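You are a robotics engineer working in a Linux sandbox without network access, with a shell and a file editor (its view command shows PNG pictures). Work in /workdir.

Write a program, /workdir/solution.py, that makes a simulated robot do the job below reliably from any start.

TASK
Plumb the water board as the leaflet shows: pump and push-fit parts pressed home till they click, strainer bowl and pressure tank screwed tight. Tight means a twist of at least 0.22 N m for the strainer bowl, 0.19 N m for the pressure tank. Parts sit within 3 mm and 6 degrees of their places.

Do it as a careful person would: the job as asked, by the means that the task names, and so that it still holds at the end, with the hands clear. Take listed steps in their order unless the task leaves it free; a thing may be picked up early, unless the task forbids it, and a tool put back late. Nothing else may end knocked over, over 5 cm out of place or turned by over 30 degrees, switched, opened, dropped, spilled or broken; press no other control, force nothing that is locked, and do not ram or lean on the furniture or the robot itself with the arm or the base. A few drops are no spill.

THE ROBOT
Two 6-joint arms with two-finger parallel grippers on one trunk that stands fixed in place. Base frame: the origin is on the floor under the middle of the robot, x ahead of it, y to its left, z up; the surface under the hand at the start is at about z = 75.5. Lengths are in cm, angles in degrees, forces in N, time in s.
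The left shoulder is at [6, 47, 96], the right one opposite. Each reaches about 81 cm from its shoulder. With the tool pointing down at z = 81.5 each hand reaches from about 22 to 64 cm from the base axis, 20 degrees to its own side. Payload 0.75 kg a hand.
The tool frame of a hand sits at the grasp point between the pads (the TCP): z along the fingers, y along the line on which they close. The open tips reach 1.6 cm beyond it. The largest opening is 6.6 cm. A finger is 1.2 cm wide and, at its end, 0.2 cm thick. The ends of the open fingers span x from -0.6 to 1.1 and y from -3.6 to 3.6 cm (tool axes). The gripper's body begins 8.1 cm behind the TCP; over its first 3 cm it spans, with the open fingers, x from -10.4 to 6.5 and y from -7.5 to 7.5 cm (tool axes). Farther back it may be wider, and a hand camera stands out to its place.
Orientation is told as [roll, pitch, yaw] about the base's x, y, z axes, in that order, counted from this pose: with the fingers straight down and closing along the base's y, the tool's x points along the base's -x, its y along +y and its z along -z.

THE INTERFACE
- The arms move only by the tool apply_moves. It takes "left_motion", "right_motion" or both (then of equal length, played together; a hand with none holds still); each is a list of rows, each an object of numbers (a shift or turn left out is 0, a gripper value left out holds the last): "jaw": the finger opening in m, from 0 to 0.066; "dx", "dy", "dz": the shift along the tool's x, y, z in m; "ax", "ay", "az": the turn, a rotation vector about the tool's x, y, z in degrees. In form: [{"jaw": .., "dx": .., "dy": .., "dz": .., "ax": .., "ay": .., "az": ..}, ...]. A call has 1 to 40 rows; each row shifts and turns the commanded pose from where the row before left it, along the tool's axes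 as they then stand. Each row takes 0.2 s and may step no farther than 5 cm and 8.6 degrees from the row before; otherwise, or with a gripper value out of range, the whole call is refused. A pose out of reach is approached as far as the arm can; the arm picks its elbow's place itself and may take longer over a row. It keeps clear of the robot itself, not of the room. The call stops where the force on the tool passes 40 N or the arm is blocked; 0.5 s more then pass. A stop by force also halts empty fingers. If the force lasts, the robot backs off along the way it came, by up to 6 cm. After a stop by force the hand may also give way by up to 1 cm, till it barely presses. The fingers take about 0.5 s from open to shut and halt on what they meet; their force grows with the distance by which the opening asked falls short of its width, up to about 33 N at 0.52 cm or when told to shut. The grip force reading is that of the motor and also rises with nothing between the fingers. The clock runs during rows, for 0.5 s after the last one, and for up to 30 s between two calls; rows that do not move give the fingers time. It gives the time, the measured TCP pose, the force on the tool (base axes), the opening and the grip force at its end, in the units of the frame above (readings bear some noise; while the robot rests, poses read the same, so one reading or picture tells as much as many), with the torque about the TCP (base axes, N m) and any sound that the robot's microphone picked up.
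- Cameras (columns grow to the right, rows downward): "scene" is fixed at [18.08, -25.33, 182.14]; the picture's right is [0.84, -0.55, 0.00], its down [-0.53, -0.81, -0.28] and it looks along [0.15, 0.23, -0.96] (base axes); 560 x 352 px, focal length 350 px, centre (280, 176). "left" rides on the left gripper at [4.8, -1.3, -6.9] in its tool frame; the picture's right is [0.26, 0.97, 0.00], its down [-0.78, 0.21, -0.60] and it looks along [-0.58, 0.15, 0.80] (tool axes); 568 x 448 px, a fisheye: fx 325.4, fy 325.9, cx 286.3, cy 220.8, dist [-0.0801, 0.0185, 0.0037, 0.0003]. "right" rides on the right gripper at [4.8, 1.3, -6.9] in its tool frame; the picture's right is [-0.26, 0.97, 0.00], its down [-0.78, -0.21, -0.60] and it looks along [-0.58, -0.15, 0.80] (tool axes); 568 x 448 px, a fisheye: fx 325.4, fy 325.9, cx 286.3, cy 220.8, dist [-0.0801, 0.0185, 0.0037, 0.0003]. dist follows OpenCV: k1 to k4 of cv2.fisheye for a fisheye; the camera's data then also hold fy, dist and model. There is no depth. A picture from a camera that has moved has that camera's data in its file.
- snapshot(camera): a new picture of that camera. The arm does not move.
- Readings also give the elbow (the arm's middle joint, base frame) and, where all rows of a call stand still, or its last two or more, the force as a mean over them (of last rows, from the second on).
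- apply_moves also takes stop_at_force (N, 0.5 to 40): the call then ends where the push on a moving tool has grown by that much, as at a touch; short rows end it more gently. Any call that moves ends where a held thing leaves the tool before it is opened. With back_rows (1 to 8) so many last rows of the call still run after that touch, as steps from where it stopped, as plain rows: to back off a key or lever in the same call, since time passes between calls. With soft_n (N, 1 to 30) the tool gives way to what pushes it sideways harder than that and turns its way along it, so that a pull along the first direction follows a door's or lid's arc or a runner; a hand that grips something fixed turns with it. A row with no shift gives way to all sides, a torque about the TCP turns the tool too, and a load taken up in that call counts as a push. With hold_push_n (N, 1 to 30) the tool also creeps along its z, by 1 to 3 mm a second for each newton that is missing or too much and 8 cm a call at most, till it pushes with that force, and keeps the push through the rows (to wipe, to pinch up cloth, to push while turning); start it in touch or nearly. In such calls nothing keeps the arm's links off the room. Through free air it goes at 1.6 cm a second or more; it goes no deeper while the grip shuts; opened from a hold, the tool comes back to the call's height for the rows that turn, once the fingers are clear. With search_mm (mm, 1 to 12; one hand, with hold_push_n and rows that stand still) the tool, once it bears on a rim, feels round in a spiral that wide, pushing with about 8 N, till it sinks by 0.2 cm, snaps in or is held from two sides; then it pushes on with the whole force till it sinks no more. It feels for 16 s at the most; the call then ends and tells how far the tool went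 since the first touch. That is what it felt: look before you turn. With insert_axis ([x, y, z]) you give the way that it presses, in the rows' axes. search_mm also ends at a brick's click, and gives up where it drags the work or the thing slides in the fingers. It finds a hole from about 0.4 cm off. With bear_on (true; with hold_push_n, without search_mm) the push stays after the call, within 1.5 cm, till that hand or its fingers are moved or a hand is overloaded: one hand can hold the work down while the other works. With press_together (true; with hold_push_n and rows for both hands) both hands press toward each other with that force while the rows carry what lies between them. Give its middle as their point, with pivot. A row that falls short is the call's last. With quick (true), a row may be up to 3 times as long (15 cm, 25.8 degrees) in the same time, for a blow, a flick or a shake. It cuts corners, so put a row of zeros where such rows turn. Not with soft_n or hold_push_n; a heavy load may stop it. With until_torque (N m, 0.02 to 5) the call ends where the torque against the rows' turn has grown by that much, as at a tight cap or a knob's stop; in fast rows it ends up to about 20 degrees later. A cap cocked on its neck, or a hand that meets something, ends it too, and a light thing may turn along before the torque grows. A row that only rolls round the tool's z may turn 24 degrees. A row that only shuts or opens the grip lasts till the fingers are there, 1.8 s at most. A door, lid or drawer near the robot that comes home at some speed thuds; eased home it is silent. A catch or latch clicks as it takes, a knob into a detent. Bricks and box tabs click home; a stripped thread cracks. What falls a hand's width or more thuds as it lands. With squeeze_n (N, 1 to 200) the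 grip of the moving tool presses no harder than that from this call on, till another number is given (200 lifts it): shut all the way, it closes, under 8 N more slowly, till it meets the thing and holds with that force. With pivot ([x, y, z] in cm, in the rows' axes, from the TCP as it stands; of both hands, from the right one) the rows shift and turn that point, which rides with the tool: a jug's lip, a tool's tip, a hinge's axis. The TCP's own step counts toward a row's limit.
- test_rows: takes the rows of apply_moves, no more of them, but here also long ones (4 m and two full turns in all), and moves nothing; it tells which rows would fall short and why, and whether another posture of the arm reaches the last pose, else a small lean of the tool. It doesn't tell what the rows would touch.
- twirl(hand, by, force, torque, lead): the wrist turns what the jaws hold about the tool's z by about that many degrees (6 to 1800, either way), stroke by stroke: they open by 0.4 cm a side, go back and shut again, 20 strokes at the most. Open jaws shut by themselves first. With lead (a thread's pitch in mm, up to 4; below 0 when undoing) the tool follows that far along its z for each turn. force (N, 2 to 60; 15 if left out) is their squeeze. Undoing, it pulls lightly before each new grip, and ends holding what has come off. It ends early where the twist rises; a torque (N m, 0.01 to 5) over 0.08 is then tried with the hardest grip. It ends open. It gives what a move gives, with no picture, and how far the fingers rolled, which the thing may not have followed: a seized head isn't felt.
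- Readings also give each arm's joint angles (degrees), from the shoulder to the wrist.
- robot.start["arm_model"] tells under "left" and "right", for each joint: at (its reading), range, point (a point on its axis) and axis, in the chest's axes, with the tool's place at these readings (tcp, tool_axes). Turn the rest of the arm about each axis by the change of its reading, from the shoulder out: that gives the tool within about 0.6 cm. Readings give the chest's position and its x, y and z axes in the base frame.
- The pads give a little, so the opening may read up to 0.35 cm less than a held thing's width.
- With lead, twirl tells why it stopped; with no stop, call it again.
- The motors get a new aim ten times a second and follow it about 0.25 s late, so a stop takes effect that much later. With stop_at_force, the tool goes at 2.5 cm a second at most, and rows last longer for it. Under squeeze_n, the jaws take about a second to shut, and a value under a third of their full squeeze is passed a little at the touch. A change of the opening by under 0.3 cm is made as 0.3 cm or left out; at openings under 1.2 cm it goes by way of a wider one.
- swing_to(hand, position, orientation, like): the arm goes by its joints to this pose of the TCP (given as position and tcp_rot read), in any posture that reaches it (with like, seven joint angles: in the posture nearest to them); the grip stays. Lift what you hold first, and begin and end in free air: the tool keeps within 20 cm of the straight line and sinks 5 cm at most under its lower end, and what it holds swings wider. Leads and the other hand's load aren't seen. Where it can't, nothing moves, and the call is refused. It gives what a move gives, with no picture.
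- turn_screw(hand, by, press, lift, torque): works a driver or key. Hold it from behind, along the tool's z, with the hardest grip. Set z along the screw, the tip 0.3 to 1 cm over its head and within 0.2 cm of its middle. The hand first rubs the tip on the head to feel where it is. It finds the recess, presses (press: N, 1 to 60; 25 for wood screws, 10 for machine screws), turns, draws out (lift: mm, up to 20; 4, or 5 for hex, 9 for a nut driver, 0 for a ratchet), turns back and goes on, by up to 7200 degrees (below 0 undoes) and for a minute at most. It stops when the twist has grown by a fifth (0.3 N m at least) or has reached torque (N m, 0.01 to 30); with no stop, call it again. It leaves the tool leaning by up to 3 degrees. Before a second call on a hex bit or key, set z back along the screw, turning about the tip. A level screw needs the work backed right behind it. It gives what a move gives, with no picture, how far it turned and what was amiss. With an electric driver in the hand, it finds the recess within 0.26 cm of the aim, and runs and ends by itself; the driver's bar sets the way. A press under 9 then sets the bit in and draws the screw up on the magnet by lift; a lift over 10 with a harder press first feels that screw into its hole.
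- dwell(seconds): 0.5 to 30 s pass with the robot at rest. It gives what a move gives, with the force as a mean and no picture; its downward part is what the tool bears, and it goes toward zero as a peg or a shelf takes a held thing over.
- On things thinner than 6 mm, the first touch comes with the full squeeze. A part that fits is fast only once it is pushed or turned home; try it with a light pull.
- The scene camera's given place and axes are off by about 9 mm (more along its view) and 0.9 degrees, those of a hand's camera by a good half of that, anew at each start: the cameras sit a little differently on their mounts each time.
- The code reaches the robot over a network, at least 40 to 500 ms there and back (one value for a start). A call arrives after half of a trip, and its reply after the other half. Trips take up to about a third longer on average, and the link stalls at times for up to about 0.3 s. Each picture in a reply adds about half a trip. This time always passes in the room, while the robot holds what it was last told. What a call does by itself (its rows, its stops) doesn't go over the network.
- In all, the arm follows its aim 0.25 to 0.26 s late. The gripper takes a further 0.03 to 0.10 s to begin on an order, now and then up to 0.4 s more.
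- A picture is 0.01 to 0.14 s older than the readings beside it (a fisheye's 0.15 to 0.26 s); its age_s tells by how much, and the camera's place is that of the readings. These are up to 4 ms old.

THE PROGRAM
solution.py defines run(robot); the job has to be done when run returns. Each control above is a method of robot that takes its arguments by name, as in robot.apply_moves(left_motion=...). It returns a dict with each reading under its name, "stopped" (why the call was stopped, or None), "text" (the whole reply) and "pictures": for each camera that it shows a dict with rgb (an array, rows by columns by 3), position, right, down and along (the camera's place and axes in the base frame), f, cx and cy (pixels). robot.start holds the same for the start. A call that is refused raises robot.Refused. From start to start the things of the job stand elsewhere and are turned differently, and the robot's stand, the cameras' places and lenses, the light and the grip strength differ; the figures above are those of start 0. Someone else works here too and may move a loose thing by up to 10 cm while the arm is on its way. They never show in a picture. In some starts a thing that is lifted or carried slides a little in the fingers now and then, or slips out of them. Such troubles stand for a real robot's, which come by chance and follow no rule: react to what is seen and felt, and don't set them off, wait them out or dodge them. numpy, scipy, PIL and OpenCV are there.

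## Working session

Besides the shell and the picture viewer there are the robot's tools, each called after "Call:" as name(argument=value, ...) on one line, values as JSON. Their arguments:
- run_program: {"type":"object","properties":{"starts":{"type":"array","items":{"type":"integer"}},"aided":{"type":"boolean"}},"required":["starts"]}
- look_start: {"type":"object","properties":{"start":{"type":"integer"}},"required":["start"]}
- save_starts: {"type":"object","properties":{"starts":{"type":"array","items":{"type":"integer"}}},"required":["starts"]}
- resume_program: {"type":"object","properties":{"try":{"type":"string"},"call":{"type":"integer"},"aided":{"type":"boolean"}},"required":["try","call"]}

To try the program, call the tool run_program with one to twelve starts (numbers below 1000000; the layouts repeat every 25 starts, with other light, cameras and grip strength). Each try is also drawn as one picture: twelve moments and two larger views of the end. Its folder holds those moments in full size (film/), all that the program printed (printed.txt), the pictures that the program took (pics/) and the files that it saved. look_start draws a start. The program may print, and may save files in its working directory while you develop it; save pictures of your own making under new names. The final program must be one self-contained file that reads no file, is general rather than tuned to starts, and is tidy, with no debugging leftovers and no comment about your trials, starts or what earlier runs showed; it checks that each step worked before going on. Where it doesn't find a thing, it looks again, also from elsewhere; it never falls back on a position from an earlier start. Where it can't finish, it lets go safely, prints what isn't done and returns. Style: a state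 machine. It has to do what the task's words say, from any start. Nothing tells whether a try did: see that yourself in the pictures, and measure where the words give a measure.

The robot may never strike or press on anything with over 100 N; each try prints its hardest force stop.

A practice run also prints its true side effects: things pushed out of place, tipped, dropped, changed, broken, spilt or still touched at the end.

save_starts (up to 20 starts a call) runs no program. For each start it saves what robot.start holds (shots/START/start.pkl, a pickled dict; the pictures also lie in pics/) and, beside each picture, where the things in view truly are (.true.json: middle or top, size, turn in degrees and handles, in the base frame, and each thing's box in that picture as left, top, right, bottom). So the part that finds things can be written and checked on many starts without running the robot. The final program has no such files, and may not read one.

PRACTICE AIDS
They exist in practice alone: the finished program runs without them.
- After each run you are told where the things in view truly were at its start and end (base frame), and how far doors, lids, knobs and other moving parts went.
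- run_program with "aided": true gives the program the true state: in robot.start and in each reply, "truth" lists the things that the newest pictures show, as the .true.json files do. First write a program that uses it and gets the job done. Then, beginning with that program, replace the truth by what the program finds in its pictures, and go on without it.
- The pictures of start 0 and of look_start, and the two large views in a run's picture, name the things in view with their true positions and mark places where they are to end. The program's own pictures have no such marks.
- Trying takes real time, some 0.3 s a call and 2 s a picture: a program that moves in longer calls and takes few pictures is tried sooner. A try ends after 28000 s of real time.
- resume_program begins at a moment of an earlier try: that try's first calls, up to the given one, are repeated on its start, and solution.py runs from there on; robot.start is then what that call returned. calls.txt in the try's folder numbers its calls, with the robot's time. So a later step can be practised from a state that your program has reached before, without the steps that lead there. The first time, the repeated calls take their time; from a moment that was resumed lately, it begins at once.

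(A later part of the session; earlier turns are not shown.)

```bash
cd /workdir && python3 tmp/w.py 041 15 478 560 'anchor|sink|== (dip|enter)|settle' | cut -c1-130 | head -50;  python3 tmp/w.py 041 13 340 520 'anchor|sink|creep|== (dip|enter)' | cut -c1-110 | awk 'NR%1==0' | head -70
```

```text
478 tried .36 h=.29 [.20 .20] t0.2,-2.2 F25,10,-0 Tz1.64 w=5.47
478 == done tank
480 == choose tank
480 == pick stop
480 take left h(0, 0, .7) d1.18 u1 r0 at=[76.18 42.12 74.90] tilt=90.02
483 spot .89 n=32 ste=.0,.1,-.2,.1,-.1,-.2 pic=103 err=[-.11 .10 -.19] tilt 90.1/90
485 spot .84 n=37 ste=.0,.1,.0,-.1,.0,.1 pic=104 err=[-.18 .14 -.14] tilt 90.2/90
488 creep mark=1.73 miss=[.08 -.02 -.04] F-20,0,5 lag=.54
489 creep mark=.91 miss=[.16 -.08 .00] F-19,0,5 lag=.54
490 creep mark=.12 miss=[.02 -.02 -.05] F-20,0,6 lag=.54
491 creep mark=-.03 miss=[-.01 -.05 -.06] F-20,1,6 lag=.54
492 gripped miss=[.21 -.39 .01 -.04 .05 .01] width=1.63 wanted=1.18 lean=130.00 tilt=39.80 q=1.8,62.0,55.2,19.8,22.8,-32.9
492 TROUBLE fingers missed stop
492 == recover stop
499 == locate stop
509 located [76.18 42.34 74.90]
509 == pick stop
509 take left h(0, 0, .7) d1.18 u1 r0 at=[76.18 42.34 74.90] tilt=90.03
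511 spot .94 n=45 ste=.0,.0,.2,-.0,-.1,-.2 pic=105 err=[-.45 -.00 -.21] tilt 90.1/90
513 spot .01 n=0 ste=-.0,-.0,-6.0,-.1,.3,-.0 pic=106 err=[.10 -6.35 -.24] tilt 90.1/90
513 TROUBLE stop is not in its place
513 == recover stop
514 == locate stop
524 located [74.82 48.91 74.90]
524 == pick stop
524 take left h(0, 0, 2.85) d1.8 u0 r0 at=[74.82 48.91 74.90] tilt=89.96
526 spot .97 n=34 ste=-.0,.1,-.4,.0,.1,-.2 pic=107 err=[-.32 .35 -.25] tilt 89.9/90
528 spot .93 n=40 ste=-.0,.1,.3,-.0,.0,.2 pic=108 err=[-.36 .35 -.07] tilt 89.8/90
530 creep mark=1.70 miss=[.06 -.03 -.06] F-17,2,4 lag=.60
531 creep mark=.88 miss=[.10 -.03 .02] F-18,2,5 lag=.60
532 creep mark=.01 miss=[.04 .00 -.02] F-19,2,4 lag=.60
533 gripped miss=[-.16 .16 .06 -.03 -.02 .05] width=1.67 wanted=1.80 lean=50.00 tilt=39.83 q=4.3,61.7,55.6,-36.2,28.8,49.2
533 == lift stop
534 == inspect stop
535 spot .47 n=18 ste=-1.7,2.2,-.3,-.1,-.0,-.1 pic=109 err=[-.35 .28 -.15] tilt 87.1/90
535 spot .63 n=23 ste=6.5,19.6,.2,-.0,.2,-.8 pic=110 err=[-.23 .46 -.53] tilt 74.5/90
535 way lay 16.99 lean=34.64 w=1.67
535 == set_down stop
537 creep mark=2.15 miss=[.03 -.07 .11] F-5,10,4 lag=1.36
538 creep mark=1.25 miss=[.02 .05 .04] F-5,9,4 lag=1.36
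539 creep mark=.35 miss=[-.07 .04 -.10] F-2,6,3 lag=1.36
540 creep mark=0 miss=[-.12 .09 -.17] F-1,4,5 lag=1.36
541 creep mark=-.15 miss=[-.04 .03 -.04] F-4,10,4 lag=1.36
541 laid miss=[-.21 .08 .06 .04 -.03 -.41] F-4,10,4
543 == again stop
543 == pick stop
543 take right h(0, 0, 2.85) d1.8 u0 r0 at=[36.59 -2.99 77.54] tilt=.00
546 spot .32 n=9 ste=.0,-.0,.1,.2,-1.4,.3 pic=111 err=[-.58 -.74 1.04] tilt .0/90
546 TROUBLE stop is not in its place
546 == recover stop
340 pulled h=.72 [.09 -.31] t-.2,.3 F7,10,-14 Tz-.15 w=5.47
340 == screw tank
343 settle miss=[-.05 .04 -.05] tilt=.37 str=-.1,-1.4,.7,-.0,-.9,.0 tri=.0,.2,-.1,.4,.2,-.3
345 turned 75 h=.38 [.10 .04] t0.0,.2 F-13,-17,3 Tz0.25 w=5.47
348 settle miss=[-.12 .04 -.07] tilt=.33 str=.1,-1.4,.8,-.9,-.7,.7 tri=.0,.2,-.1,.4,.2,-.3
349 settle miss=[-.03 -.03 -.08] tilt=.25 str=.1,-1.3,.5,-.3,-.5,.3 tri=.0,.2,-.0,.3,.1,-.3
351 turned 115 h=.41 [.12 .02] t-.0,-.1 F-14,-20,4 Tz0.25 w=5.47
354 settle miss=[.02 -.01 -.01] tilt=.27 str=-.2,-1.4,.5,.3,-.7,-.5 tri=.0,.2,-.0,.3,.1,-.3
356 turned 154 h=.39 [.13 .02] t0.1,-.1 F-11,-17,5 Tz0.22 w=5.50
359 settle miss=[.02 .06 -.01] tilt=.29 str=-.0,-1.3,.3,-.6,-.5,.6 tri=.0,.2,-.0,.3,.1,-.3
361 turned 194 h=.37 [.07 .05] t-.0,.2 F-12,-18,4 Tz0.26 w=5.50
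364 settle miss=[.00 .03 -.01] tilt=.25 str=-.1,-1.3,.4,.1,-.5,-.4 tri=.0,.2,-.0,.3,.1,-.3
366 turned 234 h=.38 [.05 .03] t-.1,.3 F-13,-18,3 Tz0.23 w=5.47
369 settle miss=[.03 .07 .03] tilt=.21 str=-.1,-1.3,.2,.3,-.4,-.5 tri=.0,.2,-.0,.3,.1,-.3
371 turned 274 h=.37 [.08 .00] t-.0,.1 F-12,-18,3 Tz0.25 w=5.47
374 settle miss=[-.07 .08 .01] tilt=.14 str=-.1,-1.3,.2,.3,-.1,-.3 tri=.0,.2,-.0,.3,.1,-.3
376 turned 313 h=.36 [.08 .01] t-.1,.2 F-12,-19,5 Tz0.23 w=5.50
379 settle miss=[.03 .02 .05] tilt=.27 str=-.2,-1.4,.4,.1,-.5,-.4 tri=.0,.2,-.0,.3,.1,-.3
381 turned 354 h=.36 [.09 .02] t-.1,.2 F-10,-15,4 Tz0.19 w=5.50
384 settle miss=[.03 .08 .03] tilt=.26 str=.0,-1.2,.1,-.6,-.1,.6 tri=.0,.2,-.0,.3,.1,-.3
386 turned 394 h=.37 [.11 .01] t-.1,.2 F-14,-18,6 Tz0.18 w=5.50
389 settle miss=[-.14 .14 -.05] tilt=.29 str=-.0,-1.3,.4,.5,-.4,-.4 tri=.0,.2,-.0,.3,.1,-.3
390 settle miss=[-.08 .08 -.03] tilt=.28 str=.2,-1.3,.4,.1,-.3,.1 tri=.0,.2,.0,.3,.0,-.2
392 turned 434 h=.36 [.11 .02] t-.0,.1 F-12,-17,4 Tz0.26 w=5.47
395 settle miss=[-.07 .06 -.06] tilt=.22 str=-.1,-1.3,.5,-.1,-.6,-.1 tri=.0,.2,.0,.3,.0,-.2
397 turned 474 h=.37 [.08 .02] t-.0,-.1 F-14,-19,6 Tz0.19 w=5.47
400 settle miss=[-.06 .04 .08] tilt=.33 str=-.1,-1.5,.5,.3,-.5,-.6 tri=.0,.2,.0,.3,.0,-.2
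402 turned 514 h=.37 [.10 .02] t0.0,.0 F-13,-18,4 Tz0.21 w=5.47
405 settle miss=[-.05 .07 .13] tilt=.27 str=-.0,-1.5,.5,-.3,-.5,.3 tri=.0,.2,.0,.3,.0,-.2
407 turned 555 h=.36 [.10 -.00] t-.1,.2 F-14,-19,5 Tz0.22 w=5.50
410 settle miss=[-.05 .15 .02] tilt=.14 str=.0,-1.2,.1,.1,-.1,.0 tri=.0,.2,.0,.3,.0,-.2
411 settle miss=[-.08 .06 -.08] tilt=.38 str=.2,-1.2,-.0,.1,-.1,.1 tri=.1,.2,.0,.3,.1,-.2
413 turned 595 h=.37 [.05 .03] t-.1,.4 F-12,-18,5 Tz0.23 w=5.47
416 settle miss=[-.03 .17 .11] tilt=.20 str=.1,-1.2,-.2,-.0,.4,-.1 tri=.1,.2,.0,.3,.1,-.2
417 settle miss=[.11 .22 .17] tilt=.35 str=.2,-1.1,-.5,-.1,-.1,.1 tri=.1,.2,-.0,.3,-.0,-.1
420 turned 636 h=.37 [.06 .05] t-.1,.5 F-16,-19,6 Tz0.24 w=5.47
423 settle miss=[-.15 .12 -.01] tilt=.32 str=.1,-1.3,.2,.2,.1,-.4 tri=.1,.2,-.1,.2,-.0,.0
424 settle miss=[-.03 .13 .07] tilt=.15 str=.2,-1.3,-.4,-.2,.2,.1 tri=.1,.2,-.1,.1,-.0,.1
427 turned 675 h=.36 [.11 .00] t-.1,-.1 F-13,-18,5 Tz0.19 w=5.47
430 settle miss=[-.04 -.06 -.04] tilt=.50 str=-.1,-1.3,.1,-.2,.4,.0 tri=.2,.2,-.1,.0,-.0,.2
432 turned 715 h=.37 [.05 .01] t-.2,.3 F-15,-19,5 Tz0.17 w=5.47
435 settle miss=[-.18 .06 -.01] tilt=.27 str=.0,-1.4,.5,-.0,-.1,-.2 tri=.2,.2,-.1,.0,-.0,.2
436 settle miss=[-.02 .20 .06] tilt=.47 str=.2,-1.2,.0,.3,.4,-.2 tri=.2,.3,-.3,.2,.1,.2
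439 turned 756 h=.37 [.04 .03] t-.1,.5 F-14,-21,4 Tz0.27 w=5.50
442 settle miss=[-.18 -.05 -.14] tilt=.20 str=-.0,-1.5,.8,-.5,-.5,.3 tri=.2,.3,-.3,.1,.0,.2
443 settle miss=[-.16 -.02 -.15] tilt=.19 str=.2,-1.4,.6,-.2,-.4,.3 tri=.2,.3,-.2,.0,-.0,.3
446 turned 796 h=.37 [.06 .04] t-.1,.3 F-12,-20,4 Tz0.27 w=5.47
449 settle miss=[.03 -.00 .09] tilt=.33 str=-.0,-1.3,.1,-.5,.1,.2 tri=.2,.2,-.1,.0,-.1,.3
451 turned 837 h=.36 [.08 .03] t-.0,.4 F-14,-20,4 Tz0.22 w=5.47
454 settle miss=[-.03 .00 -.11] tilt=.08 str=-.1,-1.2,.4,.2,-.4,-.3 tri=.2,.2,-.1,.0,-.1,.3
456 turned 877 h=.35 [.08 .05] t0.1,.1 F-13,-19,4 Tz0.20 w=5.47
459 settle miss=[-.07 -.01 .06] tilt=.37 str=-.1,-1.4,.2,.7,.2,-1.0 tri=.2,.2,-.1,.0,-.1,.3
461 turned 917 h=.38 [.07 .01] t-.1,.2 F-13,-17,5 Tz0.24 w=5.47
464 settle miss=[-.07 .02 .06] tilt=.21 str=.0,-1.4,.4,-.5,-.2,.3 tri=.2,.2,-.1,.0,-.1,.3
466 turned 957 h=.38 [.08 .04] t0.0,.3 F-14,-18,5 Tz0.22 w=5.50
469 settle miss=[-.03 -.03 -.08] tilt=.48 str=-.0,-1.2,.1,-.3,.3,.0 tri=.2,.2,-.1,.0,-.1,.3
471 turned 996 h=.36 [.07 .02] t-.1,.2 F-14,-19,5 Tz0.22 w=5.47
474 settle miss=[-.07 -.09 -.03] tilt=.37 str=-.1,-1.5,.7,-.6,-.3,.2 tri=.2,.2,-.1,.0,-.1,.3
476 turned 1037 h=.36 [.08 .04] t-.2,.3 F-16,-21,5 Tz0.28 w=5.47
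479 settle miss=[-.13 -.10 -.03] tilt=.43 str=-.1,-1.5,.5,.1,.1,-.4 tri=.2,.2,-.1,.0,-.1,.3
480 settle miss=[-.02 .01 .06] tilt=.39 str=.2,-1.4,.4,-.1,.2,-.3 tri=.2,.2,-.0,-.0,-.1,.2
482 turned 1077 h=.36 [.10 .01] t-.1,-.1 F-15,-21,4 Tz0.41 w=5.47
485 settle miss=[-.06 .02 -.05] tilt=.15 str=-.1,-1.3,.3,.1,-.1,-.2 tri=.2,.2,-.0,-.0,-.1,.2
487 turned 1089 h=.37 [.12 .02] t-.3,-.2 F6,9,4 Tz-.59 w=5.50
490 settle miss=[.17 .21 1.04] tilt=.81 str=-.0,-2.0,-.2,-.2,.2,-.0 tri=.2,.2,-.0,-.0,-.1,.2
491 TROUBLE something is in way of right arm
491 == recover tank
495 == choose tank
495 == regrip tank
495 take right h(0, 0, 7.0) d5.58 u0 r0 at=[55.63 -6.39 85.62] tilt=.00
```

```bash
cd /workdir && wc -l src/* && cat src/60_eyes*
```

```text
    23 src/00_head.py
     2 src/05_trace.py
   121 src/10_math.py
   201 src/20_solids.py
   151 src/30_parts.py
   154 src/35_jobs.py
   209 src/40_fit.py
   212 src/50_arm.py
   272 src/55_rig.py
   224 src/60_eyes.py
   203 src/62_find.py
   290 src/65_plan.py
   610 src/70_job.py
  2672 total
# ---------------------------------------------------------------- looking and calibrating

CAMERA = stiffness(0.25, 0.1)            # how well a calibrated arm knows its camera's pose


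def best_pose(view, body, others, poses, blur, samples=160):
    """Scores of a stack of poses of the body, judged by the edges that it shows at its own pose."""
    outline = Outline(view, body, others, hidden_by_hand=False)
    if len(outline) < 8:
        return np.zeros(len(poses))
    outline.thin(samples)
    return np.concatenate([edge_scores(outline, view.project(carry(chunk, outline.local)), blur)
                           for chunk in np.array_split(poses, len(poses) // 500 + 1)])


def grid(*axes):
    return np.array(list(itertools.product(*axes)), float)


def steps(reach, size):
    return np.arange(-round(reach / size), round(reach / size) + 1) * size


class Eyes:
    """Takes pictures, and learns from them where the cameras and the hands truly are."""

    def __init__(self, rig):
        self.rig = rig
        self.board = Body('board', board_shape())
        self.sightings = []

    def view(self, arm):
        """A new picture of an arm's camera, placed by the arm's calibration."""
        view = View(self.rig.robot.snapshot(camera=arm.side)['pictures'][arm.side])
        arm.joints = arm.nominal_joints(view.pose @ inverse(arm.stated_mount))
        arm.follow()
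        other = self.rig.other(arm)
        view.arm, view.joints, view.width = arm, arm.joints, arm.width
        view.beside = finger_bodies(other.tool, other.width) + [Body('palm', PALM, other.tool)]
        self.place(view)
        return view

    @staticmethod
    def place(view, camera=None):
        arm = view.arm
        view.pose = arm.forward(view.joints) @ arm.mount if camera is None else camera
        view.hand = finger_bodies(view.pose @ inverse(arm.mount), view.width) + view.beside

    @staticmethod
    def fit_mount(arm, views):
        """Corrects a camera's place on its hand by the outline of the open fingers, which stay dark in all views."""
        light = np.percentile([view.rgb.mean(-1) for view in views], 75, axis=0)
        clear = np.clip((light / np.median(light) - 0.35) / 0.45, 0, 1)[..., None]
        view, fingers = copy.copy(views[0]), finger_bodies(np.eye(4), OPEN)
        view.rgb, view.blurred = clear * WOOD + (1 - clear) * BLACK, {}
        view.pose, view.hand = arm.stated_mount, []
        shifts = translations(grid(steps(1.4, 0.14), steps(1.4, 0.14), steps(1.5, 0.3)))
        scores = sum(best_pose(view, finger, fingers, inverse(shifts) @ finger.pose, 6, 60) for finger in fingers)
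        view.pose = shifts[scores.argmax()] @ arm.stated_mount
        fit = Fit([view], fingers, {view: stiffness(0.35, 0.4)}, anchors={view: arm.stated_mount})
        trace('mount', fit=fit, step=offset(arm.stated_mount, view.pose))
        if min(fit.support(finger)[0] for finger in fingers) < 0.6:
            raise Trouble(f'the {arm.side} camera did not see its fingers')
        arm.mount = view.pose

    def find_board(self, view):
        """Searches the whole working area for the board."""
        board, found = self.board, []
        board.pose = shift(48, 0, BOARD_TOP)
        places = translations(grid(48 + steps(12, 1), steps(22, 1), [BOARD_TOP]))
        tip = view.arm.forward(view.joints)[:3, 3]
        poses = np.concatenate([turn_about(tip, Z, yaw) @ places for yaw in steps(8, 4)])
        scores = best_pose(view, board, [], poses, 7)
        for _ in range(5):
            board.pose = poses[scores.argmax()]
            scores[norm(poses[:, :3, 3] - board.position) < 2.5] = 0
            fit = Fit([view], [board], {board: stiffness(3, 1.5)}, spreads=(16, 10, 6, 3, 1.5))
            found.append((fit.support()[1] * (fit.support()[0] > 0.55), board.pose))
        count, seen = max(found, key=lambda item: item[0])
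        board.pose = shift(*seen[:2, 3], BOARD_TOP) @ turn(Z, heading(seen[:3, 0]))
        if count < 100:
            board.pose = None
            return False
        self.place(view, board.pose @ inverse(seen) @ view.pose)
        return self.sight(view, 0)

    def sight(self, view, doubt):
        """Notes where the camera is by the board, to calibrate the arm by. It may be off by doubt degrees."""
        if len(Outline(view, self.board, [])) < 150:
            return False
        if doubt:
            tip = view.arm.forward(view.joints)[:3, 3]
            turns = grid(steps(doubt, 1.2), steps(doubt, 1.2), steps(1.3 * doubt, 2))
            poses = np.tile(np.eye(4), (len(turns), 1, 1))
            poses[:, :3, :3] = Rotation.from_rotvec(turns, degrees=True).as_matrix()
            poses = shift(tip) @ poses @ shift(-tip)
            scores = best_pose(view, self.board, [], poses @ self.board.pose, 5) - 2e-4 * dot(turns, turns)
            self.place(view, inverse(poses[scores.argmax()]) @ view.pose)
        fit = Fit([view], [self.board], {view: stiffness(2, 1)}, self.rig.bodies,
                  spreads=(12, 7, 4, 2, 1.3) if doubt else (5, 2.5, 1.3))
        share, count = fit.support()
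        if share < 0.55 or count < 50:
            return False
        self.note(view, fit.seen)
        return True

    def note(self, view, information):
        floor = np.linalg.inv(stiffness(0.1, 0.04))
        information = np.linalg.solve(np.eye(6) + information @ floor, information)
        self.sightings.append((view.arm, view.joints, inverse(self.board.pose) @ view.pose,
                               (information + information.T) / 2))

    def calibrate(self, move_board):
        """Finds the errors of both arms, and the board's place, that best explain all sightings."""
        arms, size = self.rig.arms, len(ERROR_SPREAD)
        spread = np.r_[ERROR_SPREAD, ERROR_SPREAD, np.full(3, 10 if move_board else 1e-4)]
        owners, joints, cameras, informations = (np.array(column) for column in zip(*self.sightings))

        def board_at(x):
            return nudged(self.board.pose, np.r_[0, 0, x[-1], x[-3:-1], 0])

        def misses(x):
            expected = np.zeros(cameras.shape)
            for arm, error in zip(arms, x[:2 * size].reshape(2, size)):
                expected[owners == arm] = arm.forward(joints[owners == arm], error) @ arm.mount
            return offset(expected, board_at(x) @ cameras)

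        x = np.r_[arms[0].error, arms[1].error, 0, 0, 0]
        for _ in range(4 if move_board else 1):
            here = misses(x)
            jacobian = np.stack([(misses(x + 1e-3 * e) - here) / 1e-3 for e in np.eye(len(x))], -1)
            weights = informations / np.sqrt(1 + np.einsum('ni,nij,nj->n', here, informations, here) / 12)[:, None, None]
            matrix = np.einsum('nia,nij,njb->ab', jacobian, weights, jacobian, optimize=True) + np.diag(spread ** -2)
            x = x - np.linalg.solve(matrix, np.einsum('nia,nij,nj->a', jacobian, weights, here) + x / spread ** 2)
        arms[0].error, arms[1].error = x[:2 * size].reshape(2, size)
        self.board.pose = board_at(x)
        return misses(np.r_[x[:-3], 0, 0, 0])

    def orient(self, views):
        """Finds the board and calibrates both arms by a first round of views."""
        for arm in self.rig.arms:
            self.fit_mount(arm, [view for view in views if view.arm is arm])
        for view in views:
            self.place(view)
        central = sorted(views, key=lambda view: norm(view.on_level(view.centre, BOARD_TOP) - (50, 0, BOARD_TOP)))
        if not any(self.find_board(view) for view in central[:8]):
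            raise Trouble('the board was not found')
        for final in (False, True):
            for view in central:
                known = sum(sighting[0] is view.arm for sighting in self.sightings)
                self.place(view)
                if self.sight(view, 0 if final else 6 if known < 3 else 2.4) and not final:
                    self.calibrate(True)
            if not final:
                self.sightings = []
        if min(sum(sighting[0] is arm for sighting in self.sightings) for arm in self.rig.arms) < 3:
            raise Trouble('a camera saw too little of the board')
        self.calibrate(True)
        for view in views:
            self.place(view)

    def anchor(self, view):
        """Places a close view by the board; tells whether enough of the board showed."""
        start = view.pose
        fit = Fit([view], [self.board], {view: stiffness(0.6, 0.3)}, self.rig.bodies, spreads=(12, 6, 3, 1.5))
        share, count = fit.support()
        trace('anchor', fit=fit, step=offset(start, view.pose))
        if share < 0.35 or share * count < 14:
            self.place(view)
            return False
        self.place(view, view.pose)
        self.note(view, fit.seen)
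        return True

    def spot(self, part, views, options, doubt):
        """Fits the part from the best of these optional poses on; tells the share of its edges that were found."""
        start, others = part.pose, [body for body in self.rig.bodies if body is not part]
        misses = norm(carry(options, part.shape.marks) - carry(start, part.shape.marks)).mean(1)
        scores = sum(best_pose(view, part, [*others, *view.hand], options, 4, 100) for view in views) / len(views)
        part.pose = options[(scores - 0.03 * misses).argmax()]
        fit = Fit(views, [part], {part: doubt}, others, spreads=(8, 4, 2.5, 1.5), anchors={part: start})
        share, count = fit.support()
        trace('spot', fit=fit, step=offset(start, part.pose))
        return share * count / (count + 5)

    def spot_standing(self, part, view, reach, level):
        """Corrects the pose of a part that is at rest within reach of where it is believed to be, its middle near the level."""
        middle = part.middle
        yaws = steps(12 * reach, 6) if part.folds or abs(part.pose[2, 2]) < 0.95 else [0]
        options = np.concatenate([translations(grid(steps(reach, reach / 8), steps(reach, reach / 8), [0]))
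                                  @ turn_about(middle, Z, yaw) @ part.pose for yaw in yaws])
        tilt = 3 if part.leans else 0.3
        share = self.spot(part, [view], options, tied(part, shift(middle), (tilt, tilt, 10), (reach, reach, 0.35)))
        sight, drift = part.middle - view.position, part.middle[2] - level
        part.pose = shift(sight * (np.clip(drift, -0.35, 0.35) - drift) / min(sight[2], -0.5 * norm(sight))) @ part.pose
        return share

    def spot_seated(self, part, views, seat):
        """Fits a part that lies in its seat or askew on it."""
        part.pose = seat
        tilts = [np.eye(4), *(turn(axis, 15) for axis in turn(Z, np.arange(0, 360, 45))[:, :3, 0])]
        places = translations(grid(steps(0.6, 0.2), steps(0.6, 0.2), np.arange(-0.3, 1.6, 0.3))) @ seat
        return self.spot(part, views, np.concatenate([places @ tilt for tilt in tilts]), stiffness(8, 0.6))

    def spot_held(self, arm, views, hand, reach):
        """Corrects the grip by which the arm holds its load; tells whether it was seen. hand is where the tool truly is."""
        part, pads, several, found = arm.load, hand @ shift(PAD), len(views) > 1, []
        for size in (reach, 1.5, 2.6)[:2 + several]:
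            part.pose = hand @ inverse(arm.grip)
            slides = translations(grid(steps(size, size / 5), [0], steps(size, size / 5)))
            options = np.concatenate([pads @ slides @ turn(Y, swung) @ inverse(pads) @ part.pose
                                      for swung in steps(20 * size, 4)])
            hinge = frame(hand[:3, 1], part.pose[:3, :3] @ arm.handle.axis, pads[:3, 3])
            turns = np.array([8 if arm.handle.use == SHIFT or arm.handle.radius else 0.8, 10 * size, 6 * size])
            turns *= (1 + several) * (0.1 if part.shape.clear else 0.5)
            share = self.spot(part, views, options, tied(part, hinge, turns, (0.4 * size, 0.4 * size, 0.1)))
            if share > part.faint:
                found.append((share - 0.06 * size, part.pose))
            if share > part.faint + 0.2 * several:
                break
        if found:
            arm.grip = inverse(max(found, key=lambda item: item[0])[1]) @ hand
        arm.follow()
        return bool(found)
```

```bash
cd /workdir && cat src/65_plan*
```

```text
# ---------------------------------------------------------------- choosing grips and viewpoints

APPROACH, HOVER = 6.5, 3.0               # free way before a grip, and over a seat's mouth
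SIGHT = unit((-0.3, 0, 0.95))            # a line of sight that the fingers leave free, in the tool frame
LOOKS = np.array([turn(Z, h) @ turn(Y, -tilt) @ pose(FINGERS_DOWN) @ turn(Z, roll)
                  for tilt in (0, 15, 30, 45, 58) for h in (range(-90, 91, 18) if tilt else [0])
                  for roll in (0, 45, -45, 90, -90, 180)])
MEETING = np.array([36.0, 0.0, 100.0])
TUMBLES = np.array([pose(r, MEETING) for r in Rotation.random(600, random_state=0).as_matrix()])
GRAZE = -0.12                            # how far the hand's padded outline may reach into things, if it must
BENT = 50                                # degrees of the elbow under which friction reads like a hard push
HANDING, LAYING = 9, 12                  # the cost of a handover, and of laying a part down

# A way to go on with a held part: where the part is to be brought, and with which grip the other hand takes it there.
Way = collections.namedtuple('Way', 'cost kind place index')


def stretch(joints):
    return (np.maximum(75 - joints[..., 2], 0) / 24) ** 2


def awkwardness(joints):
    """A cost for postures that are stretched out, twisted or near a joint's limit; infinite out of reach."""
    slack = Arm.slack(joints)
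    cost = 10 / np.maximum(slack, 1) + np.abs(joints[..., 3]) / 90 + np.abs(joints[..., 5]) / 200 + stretch(joints)
    return np.where(slack > 1.5, cost, np.inf)


def tightness(gaps, least=GRAZE):
    """A cost for passing close by something; high for grazing it, and infinite for a gap under the least."""
    return np.where(gaps > 0.03, 1.5 / (np.maximum(gaps, 0) + 0.25), np.where(gaps > least, 15 - 60 * gaps, np.inf))


def backed(tools, distance, rise=0):
    """Poses so far back from these, and higher by rise for each centimetre."""
    moved = tools @ shift(0, 0, -distance)
    moved[..., 2, 3] += distance * rise
    return moved


def floor_gaps(tools, width):
    """How high the hand stays over the level z = 0."""
    balls = placed(tools, hand_balls(width))
    return (balls[..., 2] - balls[..., 3]).min(-1)


def strokes(reachable):
    """How many spins in a row can be reached when turning clockwise from each spin."""
    counts, going = np.zeros(reachable.shape), reachable.copy()
    for k in range(1, len(SPINS)):
        going &= np.roll(reachable, k, -1)
        counts += going
    return counts


class Planner:
    """Finds ways to hold and to see things that are in reach and keep clear."""

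    def __init__(self, rig, board):
        self.rig, self.board = rig, board

    def efforts(self, arm, tools, widths, moves, skip, push=0, least=GRAZE):
        """The cost of pushing down so hard at each tool pose, with the hand also passing through the moves from it."""
        joints = arm.solve(tools)
        leads = COMPLIANCE[1] * push * norm(tools[:, :2, 3] - arm.shoulder[:2]) / 100
        costs, gaps = awkwardness(joints + leads[:, None] * SHOULDER), np.full(len(tools), 3.0)
        stages = [joints] + [arm.solve(moved) for moved in moves]
        for stage in stages[1:]:
            costs[(arm.slack(stage) < -1) | (np.abs(stage - joints).max(-1) > 50)] = np.inf
        for stage in stages:
            for width in np.unique(widths):
                chosen = np.flatnonzero(np.isfinite(costs) & (widths == width) & (gaps > least))
                if len(chosen):
                    gaps[chosen] = np.minimum(gaps[chosen], self.rig.gaps(arm.balls(stage[chosen], width), skip))
        return costs + tightness(gaps, least) + arm.staleness(tools)

    def pick_costs(self, arm, part, grips, least=GRAZE):
        costs, valid = grips.costs.copy(), np.isfinite(grips.costs)
        tools = part.pose @ grips.poses[valid]
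        moves = [backed(tools, back, grips.rises[valid]) for back in (APPROACH / 2, APPROACH)] + [shift(0, 0, HOVER + 1) @ tools]
        costs[valid] += (self.efforts(arm, tools, grips.openings[valid], moves, [part], least=least)
                         + angle(tools[:, :3, 2], -Z) / 60)
        return costs

    def odd_grips(self, arm, part, handle, roll):
        """Breeds grips that are shallow, slanted or off the handle's middle, for a part in a tight spot."""
        random = np.random.default_rng(part.setbacks)
        low, high = np.transpose([(0, 360), (0, 180), sorted((0.25, handle.bite)), (-handle.slide, handle.slide), handle.slant,
                                  (-0.27, 0.27), (0, 1)])

        def poses(genes):
            return grip_poses(handle, *genes.T[:2], roll, *genes.T[2:6])

        def variant(bite, _, slant, shove, rise):
            skew = 5 * round(abs(slant - np.mean(handle.slant)) / 5)
            width = handle.diameter / np.cos(np.radians(skew)) + 1.1 * np.tan(np.radians(skew))
            cost = handle.cost + 1 + skew / 12 + 3 * abs(handle.bite - bite) + 2 * abs(shove) + rise
            return handle._replace(diameter=width, cost=cost, use=SHIFT if skew > 5 else handle.use, play=0.8, rise=rise)

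        genes = low + (high - low) * random.random((40000, 7)) ** (1, 1, 3, 1, 1, 1, 1)
        tools = part.pose @ poses(genes)
        genes = genes[(tools[:, 2, 2] < -0.3) & np.isfinite(awkwardness(arm.solve(tools)))][:1000]
        for spread in (0.3, 0.25, 0.2, 0.15, 0.1, 0.05, 0):
            grips = Grips(part, poses(genes), [variant(*each[2:]) for each in genes])
            if not spread or not len(genes):
                return grips
            best = genes[cheapest(self.pick_costs(arm, part, grips, -1.2), 25)]
            young = np.repeat(best, 8, 0) + spread * np.r_[25, 25, (high - low)[2:]] * random.normal(size=(8 * len(best), 7))
            young[:, 2:] = np.clip(young[:, 2:], low[2:], high[2:])
            genes = np.vstack([best, young])

    def fixing_costs(self, arm, part, grips, widths):
        """The cost of fixing the part with each grip, at each of the spins that its seat allows."""
        spins = np.arange(0, 360, 360 / part.folds if part.folds else 10 if part.joint == 'screw' else 5)
        seats = self.board.pose @ part.seat @ turn(Z, spins)
        tools = (seats @ grips[:, None]).reshape(-1, 4, 4)
        above = shift(0, 0, part.depth + HOVER) @ tools
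        if part.joint == 'drop':
            tools = shift(0, 0, part.depth + 0.5) @ tools
        moves = [tools @ shift(0, 0, -APPROACH / 2), above]
        widths = np.minimum(np.repeat(widths, len(seats)) + 0.8, OPEN)
        costs = self.efforts(arm, tools, widths, moves, [part], part.push).reshape(len(grips), len(seats))
        joints = arm.solve(tools).reshape(costs.shape + (6,))
        costs += stretch(joints) / 2
        if part.joint == 'screw':
            elbows = np.where(np.isfinite(costs), joints[..., 2], 0)
            counts = strokes(elbows > np.clip(elbows.max(1, keepdims=True) - 12, 0, BENT))
            costs = np.where(counts >= 3, costs + 50 / (counts + 1), np.inf)
        lean = angle(grips[:, :3, 2], -Z)[:, None]
        return costs + (lean / 35) ** 2 + (lean / 55) ** 8, seats

    def seat_costs(self, part):
        """For each arm, the cost of fixing the part with each of its grips."""
        grips, result = part.grips, {}
        for arm in self.rig.arms:
            costs = np.where(grips.uses == FIX, grips.costs, np.inf)[::grips.stride]
            valid = np.flatnonzero(np.isfinite(costs))
            chosen = valid * grips.stride
            costs[valid] += self.fixing_costs(arm, part, grips.poses[chosen], grips.widths[chosen])[0].min(1)
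            result[arm] = np.repeat(costs, grips.stride)
        return result

    def ways_on(self, arm, part, grip, handle, seats):
        """Yields the ways to go on from a grip, the simplest first. Each comes after the least that it can cost."""
        yield 0
        if handle.use == FIX:
            costs, places = self.fixing_costs(arm, part, grip[None], [handle.diameter])
            yield Way(costs.min(), 'fix', places[costs.argmin()], None)
        if handle.use != SHIFT:
            yield HANDING + 4
            yield self.passing(arm, part, grip, handle.diameter, seats[self.rig.other(arm)] + HANDING)
        yield LAYING + 6
        yield self.resting_place(arm, part, grip, handle.diameter, seats)
        if handle.use != SHIFT:
            yield 2 * HANDING + 8
            costs = np.full(len(seats[arm]), np.inf)
            for index in cheapest(seats[arm], 3):
                back = part.grips.beside(part.grips.poses[index], part.grips.widths[index])
                costs = np.minimum(costs, part.grips.costs + back + seats[arm][index])
            yield self.passing(arm, part, grip, handle.diameter, costs + 2 * HANDING)

    def way_on(self, *held, limit=np.inf, depth=4):
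        """The cheapest way on, if there is one under the limit among the first few kinds."""
        best = Way(limit, None, None, None)
        for way in self.ways_on(*held):
            if isinstance(way, Way):
                best = min(best, way, key=lambda each: each.cost)
            elif way >= best.cost or (depth := depth - 1) < 0:
                break
        return best

    def pick_for(self, part):
        """The arm, the grip and the handle to pick the part up with, minding what has to follow."""
        seats, picks, best = self.seat_costs(part), [], (np.inf, None, None, None)
        for arm in self.rig.arms:
            costs = self.pick_costs(arm, part, part.grips)
            index = (costs + seats[arm]).argmin()
            if costs[index] + seats[arm][index] < best[0]:
                best = costs[index] + seats[arm][index], arm, part.grips, index
            picks += [(costs[k], arm, part.grips, k) for k in varied(costs, 30)]
        if min([pick[0] for pick in picks], default=np.inf) > 7:
            for arm, handle, roll in itertools.product(self.rig.arms, part.handles, (0, 180)):
                grips = self.odd_grips(arm, part, handle, roll)
                costs = self.pick_costs(arm, part, grips)
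                picks += [(costs[k], arm, grips, k) for use in (FIX, PASS, SHIFT)
                          for k in cheapest(np.where(grips.uses == use, costs, np.inf), 1)]
        for rank, (cost, arm, grips, index) in enumerate(sorted(picks, key=lambda pick: pick[0])):
            way = self.way_on(arm, part, grips.poses[index], grips.handles[index], seats, limit=best[0] - cost,
                              depth=4 if rank < 4 else 2)
            if way.kind:
                best = cost + way.cost, arm, grips, index
        if best[1] is None:
            raise Trouble(f'no grip on the {part.name} is in reach')
        _, arm, grips, index = best
        return arm, grips.poses[index], grips.handles[index]

    def passing(self, giver, part, grip, width, costs):
        """The best handover, given what each grip will cost the taker afterwards."""
        taker, grips, best = self.rig.other(giver), part.grips, Way(np.inf, None, None, None)
        costs = costs + grips.beside(grip, width, costs < costs.min() + 12)
        giving = awkwardness(giver.solve(TUMBLES @ grip))
        places, giving = TUMBLES[np.isfinite(giving)], giving[np.isfinite(giving)]
        for index in cheapest(costs, 25):
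            tools = places @ grips.poses[index]
            taking = awkwardness(taker.solve(tools)) + awkwardness(taker.solve(tools @ shift(0, 0, -APPROACH)))
            total = costs[index] + giving + taking / 2 + taker.staleness(tools)
            for k in cheapest(np.where(total < best.cost, total, np.inf), 3):
                first, second = (arm.balls(arm.solve(tool), width) for arm, tool in ((giver, places[k] @ grip), (taker, tools[k])))
                if self.rig.gaps(np.vstack([first, second]), [part]) > 1.5 and ball_gaps(first[-8:], second[-8:]) > 1:
                    best = Way(total[k], 'pass', places[k], index)
                    break
        return best

    def swing_range(self, arm, tool, axis_point):
        """How far the open hand can turn each way from this pose, round an upright axis."""
        ends = []
        for way in (-1, 1):
            angles = way * np.arange(0, 340, 5)
            joints = arm.solve(turn_about(axis_point, Z, angles) @ tool)
            gaps = self.rig.gaps(arm.balls(joints, min(arm.handle.diameter + 1.1, OPEN)), [arm.load])
            free = (arm.slack(joints) > 4) & (gaps > 0.15) & (joints[:, 2] > min(BENT, joints[0, 2] - 10))
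            free = free[1:] & (np.abs(np.diff(joints, axis=0)).max(1) < 20)
            ends.append(angles[np.cumprod(free).sum()])
        return ends

    def resting_place(self, arm, part, grip, width, seats):
        """The best place on the table or the board to lay the part down, for a better grip afterwards."""
        rig, grips, best = self.rig, part.grips, Way(np.inf, None, None, None)
        spots = carry(self.board.pose, grid(np.arange(-11, 17, 3), np.arange(-54, 55, 3), [0]))
        spots[:, 2] = np.where(self.board.distance(spots - Z, 1.0) < 0, BOARD_TOP, TABLE)
        spots = spots[rig.gaps(np.c_[spots + 2 * Z, np.zeros(len(spots))][:, None], [part]) > 1.9]
        moves = (translations(spots)[:, None] @ turn(Z, np.arange(0, 360, 30))).reshape(-1, 4, 4)
        for rest in resting_poses(part):
            rests = rest @ turn(Z, np.arange(part.folds) * 360 / part.folds if part.folds else SPINS)
            rest = rests[floor_gaps(rests @ grip, width + 1).argmax()]
            if floor_gaps(rest @ grip, width + 1) < -0.3 or carry(rest, part.shape.middle)[2] > 5:
                continue
            places = moves @ rest
            costs = LAYING + awkwardness(arm.solve(places @ grip))
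            places, costs = places[np.isfinite(costs)], costs[np.isfinite(costs)]
            handy = np.minimum(*(norm(places[:, :2, 3] - each.shoulder[:2] - (32, 20 * each.sign)) for each in rig.arms))
            again = min(each.min() for each in seats.values()) + 2 * HANDING + handy / 8
            for taker in rig.arms:
                taking = seats[taker] + tightness(floor_gaps(rest @ grips.poses, grips.openings.max()))
                for index in cheapest(taking, 24):
                    again = np.minimum(again, taking[index] + awkwardness(taker.solve(places @ grips.poses[index])))
            for k in cheapest(np.where(costs + again < best.cost, costs + again, np.inf), 150):
                marks = carry(places[k], part.shape.marks)
                under = np.c_[marks[:, :2], np.full(len(marks), BOARD_TOP - 1)]
                room = min(rig.gaps(np.c_[marks + 2 * Z, np.zeros(len(marks))], [part]) - 1.4,
                           rig.gaps(arm.balls(arm.solve(shift(Z) @ places[k] @ grip), width + 1), [part]))
                if room > 0.4 and np.ptp((self.board.distance(under, 1.0) < 0) * 1) == 0:
                    best = Way(costs[k] + again[k], 'lay', places[k], None)
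                    break
        return best

    def viewpoint(self, arm, target, distances, merit, skip=(), clear=3):
        """A posture whose camera has a free view of the target. merit gives a cost for lines of sight.

        Things within clear of the target may be in the way.
        """
        other = self.rig.other(arm)
        looks = turn(Z, heading(target - arm.shoulder)) @ LOOKS
        tools = np.concatenate([shift(target) @ looks @ shift(-arm.mount[:3, 3] - d * SIGHT) for d in distances])
        joints = arm.solve(tools)
        sights = target - carry(tools, arm.mount[:3, 3])
        costs = awkwardness(joints) + np.abs(joints - arm.joints).max(1) / 150 + merit(sights)
        for chosen in np.array_split(cheapest(costs, 240), 6):
            if len(chosen):
                lines = target - unit(sights[chosen])[:, None] * np.linspace(clear, norm(sights[chosen]) - 3, 10).T[..., None]
                lines = np.concatenate([lines, np.zeros(lines.shape[:2] + (1,))], -1)
                free = np.minimum(self.rig.gaps(lines, skip), ball_gaps(lines, other.balls(other.joints, other.width)))
                room = self.rig.clearance(arm, joints[chosen], OPEN)
                total = costs[chosen] + tightness(free) + tightness(room - 2.2) / 2
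                if np.isfinite(total.min()):
                    return joints[chosen[total.argmin()]]
        raise NoWay(f'no free view for the {arm.side} camera')


def cheapest(costs, count):
    """Indices of the lowest finite costs."""
    order = np.argsort(costs)[:count]
    return order[np.isfinite(costs[order])]


def varied(costs, count):
    """Indices of the cheapest grips, no two of which differ in their spin alone."""
    spins = costs.reshape(-1, len(SPINS))
    kinds = cheapest(spins.min(1), count)
    return kinds * len(SPINS) + spins[kinds].argmin(1)
```

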